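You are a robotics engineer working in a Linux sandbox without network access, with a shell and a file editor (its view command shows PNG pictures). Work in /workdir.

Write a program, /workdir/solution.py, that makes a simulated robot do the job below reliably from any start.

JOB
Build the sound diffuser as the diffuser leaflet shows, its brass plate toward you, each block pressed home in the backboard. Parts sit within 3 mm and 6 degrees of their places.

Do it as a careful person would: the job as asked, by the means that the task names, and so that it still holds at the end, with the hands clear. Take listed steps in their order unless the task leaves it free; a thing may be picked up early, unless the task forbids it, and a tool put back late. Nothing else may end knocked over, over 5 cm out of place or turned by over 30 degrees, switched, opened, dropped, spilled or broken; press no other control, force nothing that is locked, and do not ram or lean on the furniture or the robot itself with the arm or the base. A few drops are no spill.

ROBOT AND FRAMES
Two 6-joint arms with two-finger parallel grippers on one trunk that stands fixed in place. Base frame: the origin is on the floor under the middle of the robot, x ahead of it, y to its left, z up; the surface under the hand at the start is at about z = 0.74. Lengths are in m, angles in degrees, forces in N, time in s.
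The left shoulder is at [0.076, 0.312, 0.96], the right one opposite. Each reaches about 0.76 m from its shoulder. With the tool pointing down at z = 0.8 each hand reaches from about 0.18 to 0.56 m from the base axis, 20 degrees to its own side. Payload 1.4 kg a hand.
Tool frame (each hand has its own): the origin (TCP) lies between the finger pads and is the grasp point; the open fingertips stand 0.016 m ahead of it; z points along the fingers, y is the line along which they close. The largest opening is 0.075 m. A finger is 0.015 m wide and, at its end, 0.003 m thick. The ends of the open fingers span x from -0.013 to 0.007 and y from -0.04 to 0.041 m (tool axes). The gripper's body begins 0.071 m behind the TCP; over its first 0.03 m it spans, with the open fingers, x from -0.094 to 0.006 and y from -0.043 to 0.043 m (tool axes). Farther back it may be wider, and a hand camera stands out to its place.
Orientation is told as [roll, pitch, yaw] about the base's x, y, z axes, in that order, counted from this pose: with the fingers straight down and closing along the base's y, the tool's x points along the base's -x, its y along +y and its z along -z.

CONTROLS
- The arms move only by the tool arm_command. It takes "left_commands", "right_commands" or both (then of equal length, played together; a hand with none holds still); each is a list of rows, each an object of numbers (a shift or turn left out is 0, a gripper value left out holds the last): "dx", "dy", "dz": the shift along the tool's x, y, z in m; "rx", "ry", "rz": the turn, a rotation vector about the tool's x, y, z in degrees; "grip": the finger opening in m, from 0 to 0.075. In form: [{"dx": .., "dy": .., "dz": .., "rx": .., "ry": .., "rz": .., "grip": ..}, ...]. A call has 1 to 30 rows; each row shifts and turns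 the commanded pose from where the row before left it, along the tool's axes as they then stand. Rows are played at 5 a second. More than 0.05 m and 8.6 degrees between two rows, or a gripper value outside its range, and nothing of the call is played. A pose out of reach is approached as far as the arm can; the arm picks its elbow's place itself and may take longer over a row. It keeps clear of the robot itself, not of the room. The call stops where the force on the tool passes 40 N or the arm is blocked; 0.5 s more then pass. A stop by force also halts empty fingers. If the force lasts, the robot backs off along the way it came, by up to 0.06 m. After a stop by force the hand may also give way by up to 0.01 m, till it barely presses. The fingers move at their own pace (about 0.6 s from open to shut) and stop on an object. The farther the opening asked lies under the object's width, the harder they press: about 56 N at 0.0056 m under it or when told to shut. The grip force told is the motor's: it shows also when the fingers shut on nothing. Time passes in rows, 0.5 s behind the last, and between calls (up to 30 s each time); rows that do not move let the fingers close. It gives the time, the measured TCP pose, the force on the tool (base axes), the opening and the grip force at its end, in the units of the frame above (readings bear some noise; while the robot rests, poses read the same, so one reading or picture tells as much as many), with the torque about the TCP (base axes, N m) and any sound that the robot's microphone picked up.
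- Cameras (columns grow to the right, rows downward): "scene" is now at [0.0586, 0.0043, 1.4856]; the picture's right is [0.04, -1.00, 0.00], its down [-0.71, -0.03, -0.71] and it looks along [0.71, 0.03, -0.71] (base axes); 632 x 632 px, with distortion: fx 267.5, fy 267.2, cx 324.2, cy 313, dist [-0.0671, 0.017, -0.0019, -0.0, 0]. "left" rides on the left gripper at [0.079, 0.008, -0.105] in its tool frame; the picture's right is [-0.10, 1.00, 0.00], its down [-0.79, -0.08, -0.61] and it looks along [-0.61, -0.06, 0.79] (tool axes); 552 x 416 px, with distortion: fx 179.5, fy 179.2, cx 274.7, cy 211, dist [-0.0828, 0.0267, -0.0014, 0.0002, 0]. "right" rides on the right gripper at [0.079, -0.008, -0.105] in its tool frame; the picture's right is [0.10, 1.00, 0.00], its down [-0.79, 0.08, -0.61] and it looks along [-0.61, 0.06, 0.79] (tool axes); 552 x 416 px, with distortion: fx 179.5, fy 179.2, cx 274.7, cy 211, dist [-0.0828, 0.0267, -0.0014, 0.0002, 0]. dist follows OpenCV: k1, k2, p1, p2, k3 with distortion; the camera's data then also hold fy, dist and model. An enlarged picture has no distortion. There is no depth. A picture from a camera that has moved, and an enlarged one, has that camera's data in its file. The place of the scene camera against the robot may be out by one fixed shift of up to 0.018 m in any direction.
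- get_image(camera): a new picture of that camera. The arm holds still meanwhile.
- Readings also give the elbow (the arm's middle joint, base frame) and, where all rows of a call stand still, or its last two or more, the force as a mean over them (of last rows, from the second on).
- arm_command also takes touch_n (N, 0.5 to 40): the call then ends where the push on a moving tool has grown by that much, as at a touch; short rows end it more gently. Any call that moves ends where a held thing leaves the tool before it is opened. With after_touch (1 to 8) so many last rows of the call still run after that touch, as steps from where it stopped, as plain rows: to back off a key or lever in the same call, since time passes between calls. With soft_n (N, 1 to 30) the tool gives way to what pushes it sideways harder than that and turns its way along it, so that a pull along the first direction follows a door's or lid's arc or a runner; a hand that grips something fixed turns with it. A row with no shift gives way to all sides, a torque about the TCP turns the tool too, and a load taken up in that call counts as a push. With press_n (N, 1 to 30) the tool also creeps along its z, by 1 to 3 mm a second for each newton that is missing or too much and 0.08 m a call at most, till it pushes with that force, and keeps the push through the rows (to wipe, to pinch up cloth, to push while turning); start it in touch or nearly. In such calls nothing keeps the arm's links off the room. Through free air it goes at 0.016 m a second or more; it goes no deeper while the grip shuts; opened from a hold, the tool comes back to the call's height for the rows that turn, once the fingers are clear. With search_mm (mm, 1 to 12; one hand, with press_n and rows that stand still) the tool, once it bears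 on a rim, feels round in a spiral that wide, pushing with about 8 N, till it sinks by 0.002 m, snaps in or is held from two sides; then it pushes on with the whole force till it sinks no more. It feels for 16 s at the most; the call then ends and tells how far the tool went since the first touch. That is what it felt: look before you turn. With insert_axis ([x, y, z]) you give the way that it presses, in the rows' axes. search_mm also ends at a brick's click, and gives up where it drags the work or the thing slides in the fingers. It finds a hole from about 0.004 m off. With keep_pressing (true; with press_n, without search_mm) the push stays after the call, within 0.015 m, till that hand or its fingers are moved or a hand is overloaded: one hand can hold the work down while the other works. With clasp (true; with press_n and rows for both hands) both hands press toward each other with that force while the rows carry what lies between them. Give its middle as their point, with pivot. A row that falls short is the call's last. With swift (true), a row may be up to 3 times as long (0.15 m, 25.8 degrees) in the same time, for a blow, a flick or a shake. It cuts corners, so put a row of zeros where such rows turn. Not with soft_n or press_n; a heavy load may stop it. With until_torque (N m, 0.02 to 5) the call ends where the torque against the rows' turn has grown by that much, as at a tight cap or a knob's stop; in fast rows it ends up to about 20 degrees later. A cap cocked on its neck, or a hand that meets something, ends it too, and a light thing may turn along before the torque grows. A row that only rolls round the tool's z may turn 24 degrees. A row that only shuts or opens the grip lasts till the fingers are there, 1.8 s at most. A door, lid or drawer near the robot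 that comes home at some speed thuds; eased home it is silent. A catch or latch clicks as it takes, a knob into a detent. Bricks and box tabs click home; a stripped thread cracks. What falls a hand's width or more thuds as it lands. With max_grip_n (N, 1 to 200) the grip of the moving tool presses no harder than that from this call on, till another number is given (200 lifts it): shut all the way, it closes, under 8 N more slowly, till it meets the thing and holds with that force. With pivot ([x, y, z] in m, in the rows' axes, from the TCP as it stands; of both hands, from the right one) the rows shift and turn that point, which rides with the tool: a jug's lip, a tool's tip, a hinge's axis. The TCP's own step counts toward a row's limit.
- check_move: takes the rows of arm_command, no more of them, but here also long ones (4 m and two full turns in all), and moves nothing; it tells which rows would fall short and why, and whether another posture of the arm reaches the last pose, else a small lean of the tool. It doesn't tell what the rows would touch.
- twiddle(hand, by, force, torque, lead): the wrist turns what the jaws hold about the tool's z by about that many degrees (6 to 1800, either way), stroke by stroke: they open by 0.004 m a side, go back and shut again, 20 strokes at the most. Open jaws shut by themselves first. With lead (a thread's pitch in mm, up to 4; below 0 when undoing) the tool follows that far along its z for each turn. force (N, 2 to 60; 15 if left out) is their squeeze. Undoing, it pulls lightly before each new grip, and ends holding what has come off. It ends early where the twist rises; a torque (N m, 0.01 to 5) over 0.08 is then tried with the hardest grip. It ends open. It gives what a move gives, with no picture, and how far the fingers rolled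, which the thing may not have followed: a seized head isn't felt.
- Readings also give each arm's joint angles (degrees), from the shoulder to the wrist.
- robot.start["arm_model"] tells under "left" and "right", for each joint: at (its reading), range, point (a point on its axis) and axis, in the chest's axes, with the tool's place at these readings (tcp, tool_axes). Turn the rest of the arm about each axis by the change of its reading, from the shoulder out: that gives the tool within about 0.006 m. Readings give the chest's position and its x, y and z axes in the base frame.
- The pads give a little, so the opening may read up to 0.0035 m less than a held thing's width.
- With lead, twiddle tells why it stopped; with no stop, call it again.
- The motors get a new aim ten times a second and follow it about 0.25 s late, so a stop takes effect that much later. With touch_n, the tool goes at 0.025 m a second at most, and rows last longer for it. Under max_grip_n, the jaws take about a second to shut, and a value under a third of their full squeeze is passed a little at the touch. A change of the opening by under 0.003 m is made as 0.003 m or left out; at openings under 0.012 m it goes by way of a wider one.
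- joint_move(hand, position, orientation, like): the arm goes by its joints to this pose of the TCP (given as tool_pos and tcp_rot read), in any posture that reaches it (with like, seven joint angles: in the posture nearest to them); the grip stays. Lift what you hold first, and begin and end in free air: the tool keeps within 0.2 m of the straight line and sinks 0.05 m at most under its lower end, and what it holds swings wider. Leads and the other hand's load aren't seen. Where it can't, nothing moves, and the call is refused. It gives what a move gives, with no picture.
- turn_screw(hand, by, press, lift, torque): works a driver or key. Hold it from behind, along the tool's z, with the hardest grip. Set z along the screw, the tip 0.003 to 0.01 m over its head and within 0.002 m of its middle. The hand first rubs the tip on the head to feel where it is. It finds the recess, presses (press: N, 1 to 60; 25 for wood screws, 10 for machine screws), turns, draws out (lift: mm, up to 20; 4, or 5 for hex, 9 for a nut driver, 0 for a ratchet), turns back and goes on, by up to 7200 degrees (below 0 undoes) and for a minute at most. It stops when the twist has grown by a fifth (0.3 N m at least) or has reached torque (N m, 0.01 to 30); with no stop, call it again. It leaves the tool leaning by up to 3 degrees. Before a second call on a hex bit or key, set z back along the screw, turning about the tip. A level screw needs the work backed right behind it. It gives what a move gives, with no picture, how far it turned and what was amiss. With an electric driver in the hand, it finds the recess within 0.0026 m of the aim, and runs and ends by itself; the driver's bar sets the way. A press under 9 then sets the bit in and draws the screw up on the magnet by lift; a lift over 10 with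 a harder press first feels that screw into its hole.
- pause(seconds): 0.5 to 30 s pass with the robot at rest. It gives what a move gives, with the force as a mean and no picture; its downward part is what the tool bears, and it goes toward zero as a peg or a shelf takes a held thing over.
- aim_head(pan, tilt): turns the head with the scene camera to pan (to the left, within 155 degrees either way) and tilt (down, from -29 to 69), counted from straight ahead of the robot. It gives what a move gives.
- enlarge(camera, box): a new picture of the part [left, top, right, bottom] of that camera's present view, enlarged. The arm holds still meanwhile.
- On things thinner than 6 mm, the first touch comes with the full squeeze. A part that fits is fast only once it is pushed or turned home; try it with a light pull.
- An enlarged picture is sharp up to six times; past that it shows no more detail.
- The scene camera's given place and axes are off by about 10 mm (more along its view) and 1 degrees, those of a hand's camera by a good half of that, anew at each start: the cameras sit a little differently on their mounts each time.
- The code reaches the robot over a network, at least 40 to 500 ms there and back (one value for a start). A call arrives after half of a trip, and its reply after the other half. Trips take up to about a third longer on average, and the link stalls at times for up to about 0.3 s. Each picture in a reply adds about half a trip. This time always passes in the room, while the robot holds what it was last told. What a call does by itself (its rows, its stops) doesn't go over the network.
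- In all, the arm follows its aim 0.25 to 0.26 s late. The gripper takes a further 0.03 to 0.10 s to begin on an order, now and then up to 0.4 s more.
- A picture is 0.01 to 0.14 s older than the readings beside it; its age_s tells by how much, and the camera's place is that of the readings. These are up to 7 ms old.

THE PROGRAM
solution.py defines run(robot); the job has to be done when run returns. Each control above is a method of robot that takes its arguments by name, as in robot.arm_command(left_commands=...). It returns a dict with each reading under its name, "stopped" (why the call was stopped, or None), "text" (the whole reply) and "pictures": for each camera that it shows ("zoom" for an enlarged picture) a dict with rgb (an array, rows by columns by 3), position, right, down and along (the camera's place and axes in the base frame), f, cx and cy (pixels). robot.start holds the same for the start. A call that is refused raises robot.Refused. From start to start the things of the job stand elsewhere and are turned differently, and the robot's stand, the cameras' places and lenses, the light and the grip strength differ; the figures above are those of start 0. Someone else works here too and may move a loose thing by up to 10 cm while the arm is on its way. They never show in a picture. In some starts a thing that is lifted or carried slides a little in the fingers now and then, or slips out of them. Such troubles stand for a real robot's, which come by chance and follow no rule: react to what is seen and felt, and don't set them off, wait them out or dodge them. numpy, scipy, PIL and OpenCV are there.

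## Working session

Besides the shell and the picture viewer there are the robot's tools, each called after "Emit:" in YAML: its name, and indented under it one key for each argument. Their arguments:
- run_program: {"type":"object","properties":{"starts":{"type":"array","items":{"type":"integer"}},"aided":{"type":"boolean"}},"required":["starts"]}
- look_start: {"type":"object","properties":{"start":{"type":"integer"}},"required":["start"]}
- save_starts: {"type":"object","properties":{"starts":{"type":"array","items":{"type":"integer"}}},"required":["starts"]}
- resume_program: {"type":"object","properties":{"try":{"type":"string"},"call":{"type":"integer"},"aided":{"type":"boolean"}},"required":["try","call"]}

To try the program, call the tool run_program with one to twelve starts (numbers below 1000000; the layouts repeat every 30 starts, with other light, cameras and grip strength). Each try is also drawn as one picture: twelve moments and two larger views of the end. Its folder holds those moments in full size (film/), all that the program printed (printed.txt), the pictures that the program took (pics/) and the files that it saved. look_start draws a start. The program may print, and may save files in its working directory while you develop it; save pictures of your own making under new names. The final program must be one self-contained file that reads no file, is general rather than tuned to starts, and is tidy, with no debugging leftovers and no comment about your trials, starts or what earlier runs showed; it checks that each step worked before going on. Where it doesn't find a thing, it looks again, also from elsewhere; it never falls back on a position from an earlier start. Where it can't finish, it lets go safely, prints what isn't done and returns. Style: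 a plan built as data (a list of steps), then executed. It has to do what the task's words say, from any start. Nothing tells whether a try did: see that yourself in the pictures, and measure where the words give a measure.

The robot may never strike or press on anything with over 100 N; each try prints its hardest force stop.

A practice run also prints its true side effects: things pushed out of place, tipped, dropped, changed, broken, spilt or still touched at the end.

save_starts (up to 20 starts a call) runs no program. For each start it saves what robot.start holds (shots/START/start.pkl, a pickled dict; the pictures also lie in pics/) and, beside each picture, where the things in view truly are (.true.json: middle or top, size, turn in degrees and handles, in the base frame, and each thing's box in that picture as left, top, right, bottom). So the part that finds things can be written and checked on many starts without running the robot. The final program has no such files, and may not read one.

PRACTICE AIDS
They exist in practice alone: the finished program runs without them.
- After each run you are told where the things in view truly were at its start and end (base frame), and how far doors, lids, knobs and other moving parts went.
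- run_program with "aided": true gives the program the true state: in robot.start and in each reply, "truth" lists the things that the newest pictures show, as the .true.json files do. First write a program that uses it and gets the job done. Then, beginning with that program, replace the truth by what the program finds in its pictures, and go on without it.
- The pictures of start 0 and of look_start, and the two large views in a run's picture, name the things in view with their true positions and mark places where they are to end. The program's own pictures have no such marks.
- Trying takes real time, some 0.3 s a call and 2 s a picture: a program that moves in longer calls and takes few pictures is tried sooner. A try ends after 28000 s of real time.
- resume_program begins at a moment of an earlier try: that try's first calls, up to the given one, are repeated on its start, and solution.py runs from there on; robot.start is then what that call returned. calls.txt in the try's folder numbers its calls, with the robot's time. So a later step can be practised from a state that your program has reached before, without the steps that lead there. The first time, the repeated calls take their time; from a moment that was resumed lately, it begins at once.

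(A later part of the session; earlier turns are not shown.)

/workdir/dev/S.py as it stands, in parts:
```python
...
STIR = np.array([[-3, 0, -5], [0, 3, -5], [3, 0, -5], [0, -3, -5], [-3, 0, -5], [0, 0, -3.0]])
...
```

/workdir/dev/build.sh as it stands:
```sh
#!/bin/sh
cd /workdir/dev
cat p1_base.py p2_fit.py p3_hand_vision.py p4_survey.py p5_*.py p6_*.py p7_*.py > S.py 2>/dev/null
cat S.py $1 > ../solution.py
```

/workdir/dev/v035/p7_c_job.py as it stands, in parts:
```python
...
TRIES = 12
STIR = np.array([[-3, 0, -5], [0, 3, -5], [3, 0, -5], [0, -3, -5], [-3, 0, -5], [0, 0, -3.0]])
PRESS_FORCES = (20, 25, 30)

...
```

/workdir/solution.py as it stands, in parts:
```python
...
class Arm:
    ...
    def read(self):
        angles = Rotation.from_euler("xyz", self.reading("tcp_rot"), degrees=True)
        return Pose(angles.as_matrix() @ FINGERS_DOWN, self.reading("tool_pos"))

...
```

```bash
cd /workdir/dev; python3 - <<'E'
def sub(f, a, b):
    s = open(f).read(); assert s.count(a) == 1, (f, a, s.count(a)); open(f, 'w').write(s.replace(a, b))
sub('p7_c_job.py', "STIR = np.array([[-3, 0, -5], [0, 3, -5], [3, 0, -5], [0, -3, -5], [-3, 0, -5], [0, 0, -3.0]])\n",
 "# Forces that work a tenon into its socket. They cancel out sideways, so that the backboard stays where it is.\nSTIR = np.array([[-3, 0, -5], [0, 3, -5], [3, 0, -5], [0, -3, -5], [-3, 0, -5], [3, 0, -5], [0, 0, -3.0]])\n")
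E
./build.sh; awk 'length>120{print FILENAME": "FNR": "length}' ../solution.py; grep -n -i "trial\|debug\|earlier\|pickle\|open(\|truth\|TODO\|print(" ../solution.py; cat p2_fit.py p3_hand_vision.py
```

```text
1557:    def way_is_open(self, arm, block, grip, start, goal):
1602:            if self.way_is_open(self.arms[a], blocks[k], grips[g], pose, board.seat(cell)):
1662:            if self.way_is_open(arm, block, held.inverse(), tool @ held, places[k].release):
2020:                print(f"Let go: {trouble}")
2032:                    print(f"{step.name}: {trouble}")
2068:        print("Not done:", "; ".join(step.name for step in undone))
2070:        print("The diffuser is built.")

# ---------------------------------------------------------------- fitting solids to pictures

def sample(image, pixels):
    """The image's values at the pixels, an array of shape (n, m, 2)."""
    pixels = np.asarray(pixels, np.float32)
    return cv2.remap(image, pixels[..., 0], pixels[..., 1], cv2.INTER_LINEAR, borderMode=cv2.BORDER_CONSTANT)


def camera_pose(picture):
    axes = np.c_[picture["right"], picture["down"], picture["along"]]
    return Pose(Rotation.from_matrix(axes).as_matrix(), np.array(picture["position"], float))


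class View:
    """An enlarged (undistorted) picture. The camera rides on the rig, whose pose a fit may correct."""

    def __init__(self, picture, rig, mount, spacing=9.0):
        self.rgb = np.asarray(picture["rgb"], np.float32)
        self.f, self.centre = picture["f"], np.array([picture["cx"], picture["cy"]])
        self.size = np.array(self.rgb.shape[1::-1])
        self.rig, self.mount, self.spacing = rig, mount, spacing
        smooth = cv2.GaussianBlur(self.rgb, (0, 0), 1.0)
        level = 8 * (cv2.GaussianBlur(self.rgb.mean(axis=2), (0, 0), 6.0) + 20)[..., None]
        self.gx = cv2.Sobel(smooth, cv2.CV_32F, 1, 0) / level
        self.gy = cv2.Sobel(smooth, cv2.CV_32F, 0, 1) / level
        self.maps = {}

    @property
    def camera(self):
        return self.rig @ self.mount

    def project(self, points, camera=None):
        camera = camera or self.camera
        local = (points - camera.p) @ camera.R
        return self.centre + self.f * local[..., :2] / np.maximum(local[..., 2:], 1e-3)

    def ground_point(self, pixels, heights):
        """Where the lines of sight through the pixels come down to the heights."""
        rays = (pixels - self.centre) / self.f @ self.camera.R.T[:2] + self.camera.R[:, 2]
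        return self.camera.p + rays * ((heights - self.camera.p[2]) / np.minimum(rays[..., 2], -0.01))[..., None]

    def holds(self, pixels, margin=3):
        return np.all((pixels > margin) & (pixels < self.size - 1 - margin), axis=-1)

    def colours(self, points):
        return sample(self.rgb, self.project(points).reshape(-1, points.shape[-2], 2)).reshape(points.shape)

    def edge_maps(self, blur):
        """How strongly edges of each of eight directions stand out near each pixel."""
        if blur not in self.maps:
            layers = []
            for angle in np.arange(8) * np.pi / 8:
                across = cv2.GaussianBlur(self.gx * np.float32(np.cos(angle)) + self.gy * np.float32(np.sin(angle)),
                                          (0, 0), 1.0)
                along = self.gy * np.float32(np.cos(angle)) - self.gx * np.float32(np.sin(angle))
                power = np.linalg.norm(across, axis=2) - 1.5 * np.linalg.norm(along, axis=2)
                layers.append(cv2.GaussianBlur(edge_strength(power), (0, 0), blur))
            self.maps[blur] = np.array(layers)
        return self.maps[blur]

    def edge_support(self, pixels, normals, blur):
        """Mean edge strength under each set of model pixels."""
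        bins = np.round(np.arctan2(normals[..., 1], normals[..., 0]) * 8 / np.pi).astype(int) % 8
        spots = np.clip(np.round(pixels), 0, self.size - 1).astype(int)
        return (self.edge_maps(blur)[bins, spots[..., 1], spots[..., 0]] * self.holds(pixels, 0)).mean(axis=-1)


def edge_strength(gradient):
    square = np.maximum(gradient, 0) ** 2
    return square / (square + 0.045 ** 2)


def hidden(eye, points, solids):
    """Which points lie behind or inside any of the convex solids, seen from the eye."""
    rays = points - eye
    reach = 1 - 0.0015 / np.linalg.norm(rays, axis=1)
    result = np.zeros(len(points), bool)
    for planes in solids:
        rate = rays @ planes[:, :3].T
        cross = -(planes[:, :3] @ eye + planes[:, 3]) / np.where(np.abs(rate) < 1e-9, 1e-9, rate)
        enter = np.where(rate < -1e-9, cross, 0).max(axis=1)
        leave = np.where(rate >= -1e-9, cross, np.inf).min(axis=1)
        result |= (enter < leave - 1e-4) & (enter < reach)
    return result


def edge_points(view, body, solids):
    """Points on the body's edges that the camera sees: rows of (point, direction, darker side), in its own axes."""
    edges = body.visible_edges()
    camera = view.camera
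    sight = body.pose.inverse().apply(camera.p) - (edges[:, 0] + edges[:, 1]) / 2
    sight /= np.linalg.norm(sight, axis=1, keepdims=True)
    facing = np.maximum((sight * edges[:, 2]).sum(axis=1), (sight * edges[:, 3]).sum(axis=1))
    edges = edges[facing > 0.04]
    ends = view.project(body.pose.apply(edges[:, :2]))
    counts = np.clip(np.linalg.norm(ends[:, 1] - ends[:, 0], axis=1) / view.spacing, 1, 40).astype(int)
    edges = np.repeat(edges, counts, axis=0)
    share = np.concatenate([(np.arange(n) + 0.75) / (n + 0.5) for n in counts] + [[]])[:, None]
    span = edges[:, 1] - edges[:, 0]
    points = np.stack([edges[:, 0] + share * span, span / np.linalg.norm(span, axis=1, keepdims=True),
                       edges[:, 4]], axis=1)
    world = body.pose.apply(points[:, 0])
    keep = view.holds(view.project(world)) & ((world - camera.p) @ camera.R[:, 2] > 0.02)
    return points[keep][~hidden(camera.p, world[keep], solids)]


def projected_edges(view, pose, points):
    """World points, pixels, unit normals in the picture, and the sign of the brightness step along each normal."""
    world = pose.apply(points[:, 0])
    pixels = view.project(world)
    along = view.project(world + 1e-4 * points[:, 1] @ pose.R.T) - pixels
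    normals = along[:, ::-1] * [-1, 1] / (np.linalg.norm(along, axis=1, keepdims=True) + 1e-12)
    darker = view.project(world + 1e-4 * points[:, 2] @ pose.R.T) - pixels
    return world, pixels, normals, -np.sign(np.round((darker * normals).sum(axis=1), 6))


def find_edges(view, pixels, normals, signs, width):
    """For each model pixel: how far along its normal the picture's edge lies, and how sure that is (0 to 1)."""
    reach = int(2.5 * width) + 2
    steps = np.arange(-reach, reach + 1.0)
    gradient = 0
    for aside in (-3, 0, 3):
        spots = (pixels + aside * normals[:, ::-1] * [1, -1])[:, None] + steps[:, None] * normals[:, None]
        gradient = gradient + (sample(view.gx, spots) * normals[:, :1, None]
                               + sample(view.gy, spots) * normals[:, 1:, None]) / 3
    power = np.linalg.norm(gradient, axis=2) * (gradient.sum(axis=2) * signs[:, None] >= 0)
    before, here, after = power[:, :-2], power[:, 1:-1], power[:, 2:]
    offsets = steps[1:-1] + np.clip(0.5 * (after - before) / np.maximum(2 * here - before - after, 1e-9), -1, 1)
    weights = ((here > before) & (here >= after)) * edge_strength(here) * np.exp(-0.5 * (offsets / width) ** 2)
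    sharpened = weights ** 2
    return (sharpened * offsets).sum(axis=1) / (sharpened.sum(axis=1) + 1e-12), weights.max(axis=1)


def spread(shift, lift, lean, yaw):
    """Prior spreads of a twist: sideways and upward (m), leaning and about the vertical (degrees)."""
    return np.diag(np.r_[shift, shift, lift, np.radians([lean, lean, yaw])])


FIXED = np.zeros((6, 6))


def fit(view, rig_freedom, movers, solids, widths):
    """Moves the rig and the bodies so that their edges fall on those of the picture.

    movers lists (body, freedom). A freedom is a matrix whose columns are the twists of one standard deviation;
    solids() gives all that hides edges. Returns for each body the count of points seen and their support (0 to 1).
    """
    count = 6 * (1 + len(movers))
    state = np.zeros(count)
    rig, starts = view.rig, [body.pose for body, _ in movers]
    for index, width in enumerate(widths):
        if index % 3 == 0:
            hiding = solids()
            points = [edge_points(view, body, hiding) for body, _ in movers]
            owner = np.repeat(np.arange(len(movers)), [len(some) for some in points])
        if len(owner) == 0:
            return [(0, 0.0)] * len(movers)
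        parts = [projected_edges(view, body.pose, some) for (body, _), some in zip(movers, points)]
        world, pixels, normals, signs = (np.concatenate(column) for column in zip(*parts))
        offsets, weights = find_edges(view, pixels, normals, signs, width)
        camera = view.camera
        depth = (world - camera.p) @ camera.R[:, 2]
        slope = np.c_[view.f * normals, -((pixels - view.centre) * normals).sum(axis=1)] / depth[:, None]
        slope = slope @ camera.R.T
        jacobian = np.zeros((len(owner), count))
        jacobian[:, :6] = -np.c_[slope, np.cross(world - view.rig.p, slope)] @ rig_freedom
        for k, (body, freedom) in enumerate(movers):
            own = owner == k
            jacobian[own, 6 * k + 6:6 * k + 12] = np.c_[slope[own], np.cross(world[own] - body.pose.p,
                                                                               slope[own])] @ freedom
        weighted = jacobian.T * weights / max(width, 1.5) ** 2
        state += np.linalg.solve(weighted @ jacobian + np.eye(count), weighted @ offsets - state)
        view.rig = rig.nudged(rig_freedom @ state[:6])
        for k, (body, freedom) in enumerate(movers):
            body.pose = starts[k].nudged(freedom @ state[6 * k + 6:6 * k + 12])
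    return [(int((owner == k).sum()), float(weights[owner == k].sum() / max((owner == k).sum(), 1)))
            for k in range(len(movers))]


def narrowing(width):
    """Search widths (pixels) from the given one down to the finest."""
    return [w for w in (14, 12, 10, 8, 8, 6, 6, 4, 4, 3, 3, 2, 2, 2, 1.5, 1.5, 1.5) if w <= width]


def solids_of(bodies):
    return [box.planes() for body in bodies for box in body.boxes()]


def support_of(results):
    """The support of all the points of a fit together."""
    return sum(count * support for count, support in results) / max(sum(count for count, _ in results), 1)


def grid(reach, step):
    """Level shifts as far as the reach along x and along y."""
    x, y = (np.arange(-int(far / step), int(far / step) + 1) * step for far in np.broadcast_to(reach, 2))
    return np.stack(np.broadcast_arrays(x[:, None], y, 0.0), axis=-1).reshape(-1, 3)


def shift_support(view, body, solids, shifts, blur):
    """How well the picture's edges agree with the body's for each of the shifts."""
    points = edge_points(view, body, solids_of([body]) + solids)
    if len(points) == 0:
        return np.zeros(len(shifts))
    world, _, normals, _ = projected_edges(view, body.pose, points[::len(points) // 110 + 1])
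    return np.concatenate([view.edge_support(view.project(world + some[:, None]), normals, blur)
                           for some in np.array_split(shifts, len(shifts) // 2000 + 1)])


def pose_search(view, body, solids, poses, shifts, blur=2.0):
    """Tries the body in each pose with each shift, and leaves it where the picture's edges agree best."""
    supports = []
    for body.pose in poses:
        supports.append(shift_support(view, body, solids, shifts, blur))
    pose, shift = np.unravel_index(np.argmax(supports), np.shape(supports))
    body.pose = poses[pose].shifted(shifts[shift])

# ---------------------------------------------------------------- the gripper as its own camera sees it

def gripper_parts(gap):
    """The fingers and the body in the tool's axes, each as sections (z, low x, low y, high x, high y) along z."""
    inner = gap / 2 - 0.001
    finger = np.array([[0.017, -0.010, inner, 0.007, inner + 0.005], [-0.044, -0.080, inner, 0.008, inner + 0.02],
                       [-0.052, -0.096, inner, 0.008, inner + 0.023], [-0.072, -0.096, inner, 0.008, inner + 0.027]])
    body = np.array([[-0.07, -0.095, -0.044, 0.008, 0.044], [-0.2, -0.095, -0.044, 0.008, 0.044]])
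    return [finger, finger[:, [0, 1, 4, 3, 2]] * [1, 1, -1, 1, -1], body]


def gripper_solids(tool, gap):
    hulls = [np.vstack([box_corners([x0, y0, z], [x1, y1, z]) for z, x0, y0, x1, y1 in part])
             for part in gripper_parts(gap)]
    return [placed_planes(hull_planes(hull), tool) for hull in hulls]


def fingertip(gap, side):
    """The corner of the fingertip that stands highest in the hand's picture."""
    return np.array([0.005, side * (gap / 2 + 0.0016), 0.015])


def mount_from_fingertips(view, gap):
    """The camera's true place on the tool, from where the open fingertips show against the bare table."""
    mount = view.mount
    grey = cv2.GaussianBlur(view.rgb.max(axis=2), (0, 0), 1.0)
    tips = np.array([fingertip(gap, side) for side in (-1, 1)])
    seen, reach = [], int(0.22 * view.f)
    for u, v in view.project(tips, mount).astype(int):
        left, top = max(u - reach, 0), max(v - reach, 0)
        window = grey[top:v + reach, left:u + reach]
        finger, table = np.percentile(window, 2), np.percentile(window, 75)
        dark = (window < 0.65 * finger + 0.35 * table).astype(np.uint8)
        labels = cv2.connectedComponents(cv2.morphologyEx(dark, cv2.MORPH_OPEN, np.ones((9, 3))))[1]
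        rows, columns = np.nonzero(np.isin(labels, labels[-1]) & (labels > 0))
        if len(rows) == 0 or rows.min() == 0 or np.ptp(columns[rows <= rows.min() + 5]) > 0.04 * view.f:
            return None
        seen.append([left + columns[rows <= rows.min() + 5].mean(), top + rows.min()])
    freedom, state = spread(0.008, 0.008, 0.6, 0.6), np.zeros(6)

    def miss(at):
        return (view.project(tips, mount.nudged(freedom @ at)) - seen).ravel()

    for _ in range(5):
        slope = np.array([(miss(state + 1e-3 * e) - miss(state)) / 1e-3 for e in np.eye(6)]).T
        state -= np.linalg.solve(slope.T @ slope + np.eye(6), slope.T @ miss(state) + state)
    return mount.nudged(freedom @ state) if np.abs(state).max() < 4 else None


def swing_search(view, bodies, solids, reach, rolls):
    """The likeliest few rig poses among those that turn the camera by up to reach degrees and roll it."""
    parts = [projected_edges(view, body.pose, edge_points(view, body, solids)) for body in bodies]
    world, _, normals, _ = (np.concatenate(column) for column in zip(*parts))
    if len(world) < 10:
        return [view.rig]
    every = len(world) // 220 + 1
    camera, step = view.camera, 3.0 / view.f
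    rays = (world[::every] - camera.p) @ camera.R
    line = np.arange(-int(np.radians(reach) / step), int(np.radians(reach) / step) + 1) * step
    swings = np.array([(a, b, np.radians(c)) for c in rolls for a in line for b in line])
    support = []
    for some in np.array_split(swings, len(rolls)):
        local = rays @ turn(some)
        support.append(view.edge_support(view.centre + view.f * local[..., :2] / local[..., 2:], normals[::every], 2.5))
    support, rigs = np.concatenate(support), []
    for _ in range(3):
        best = swings[support.argmax()]
        rigs.append(Pose(camera.R @ turn(best), camera.p) @ view.mount.inverse())
        support[np.linalg.norm((swings - best)[:, :2], axis=1) < 3.5 * step] = -1
    return rigs


def look_nearby(view, block, solids):
    """Moves the block to where the picture shows it, if close by; gives the count of points and their support."""
    start = block.pose
    pose_search(view, block, solids(), [start.nudged(np.radians([0, 0, 0, 0, 0, yaw])) for yaw in range(-12, 13, 4)],
                grid(0.0091, 0.0015))
    (count, support), = fit(view, FIXED, [(block, spread(0.002, 0, 0, 3))], solids, narrowing(4))
    if count < 10 or support < 0.55:
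        block.pose, support = start, 0.0
    return count, support


def slip_freedom(tool, block, slide, swing):
    """How a held block may lie otherwise than thought: it can slide between the pads and swing about their axis."""
    turns = tool.R * np.radians([0.7, swing, 0.7])
    return np.block([[tool.R * [slide, 0.001, slide], np.cross(turns.T, block.pose.p - tool.p).T],
                     [np.zeros((3, 3)), turns]])


def locate_held(view, held, solids):
    """Where the picture shows the block in the hand (in the tool's axes), and how well its edges agree there.

    Edges behind the block can feign a swing, so the more a pose differs from the known one, the better it must fit.
    """
    tool, results = view.rig, []
    unmoved, slid, swung = (Block(held.kind, tool @ held.pose) for _ in range(3))
    swings = [tool @ Pose(turn(np.radians(swing) * Y), np.zeros(3)) @ held.pose for swing in range(-28, 29, 4)]
    pose_search(view, swung, solids, swings, grid(0.0141, 0.002) @ tool.R.T[[0, 2, 1]], blur=2.5)
    for block, slide, swing, width, bonus in ((unmoved, 0.001, 0.4, 3, 0.16), (slid, 0.003, 0.4, 10, 0.12),
                                              (swung, 0.003, 3, 4, 0)):
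        (_, support), = fit(view, FIXED, [(block, slip_freedom(tool, block, slide, swing))],
                            lambda: solids + solids_of([block]), narrowing(width))
        results.append((support + bonus, support, block))
    _, support, block = max(results, key=lambda result: result[0])
    return tool.inverse() @ block.pose, support
```

```bash
cd /workdir/dev; ./build.sh tail.py; mkdir -p v038; cp p*.py v038/
```

```text
(no output)
```

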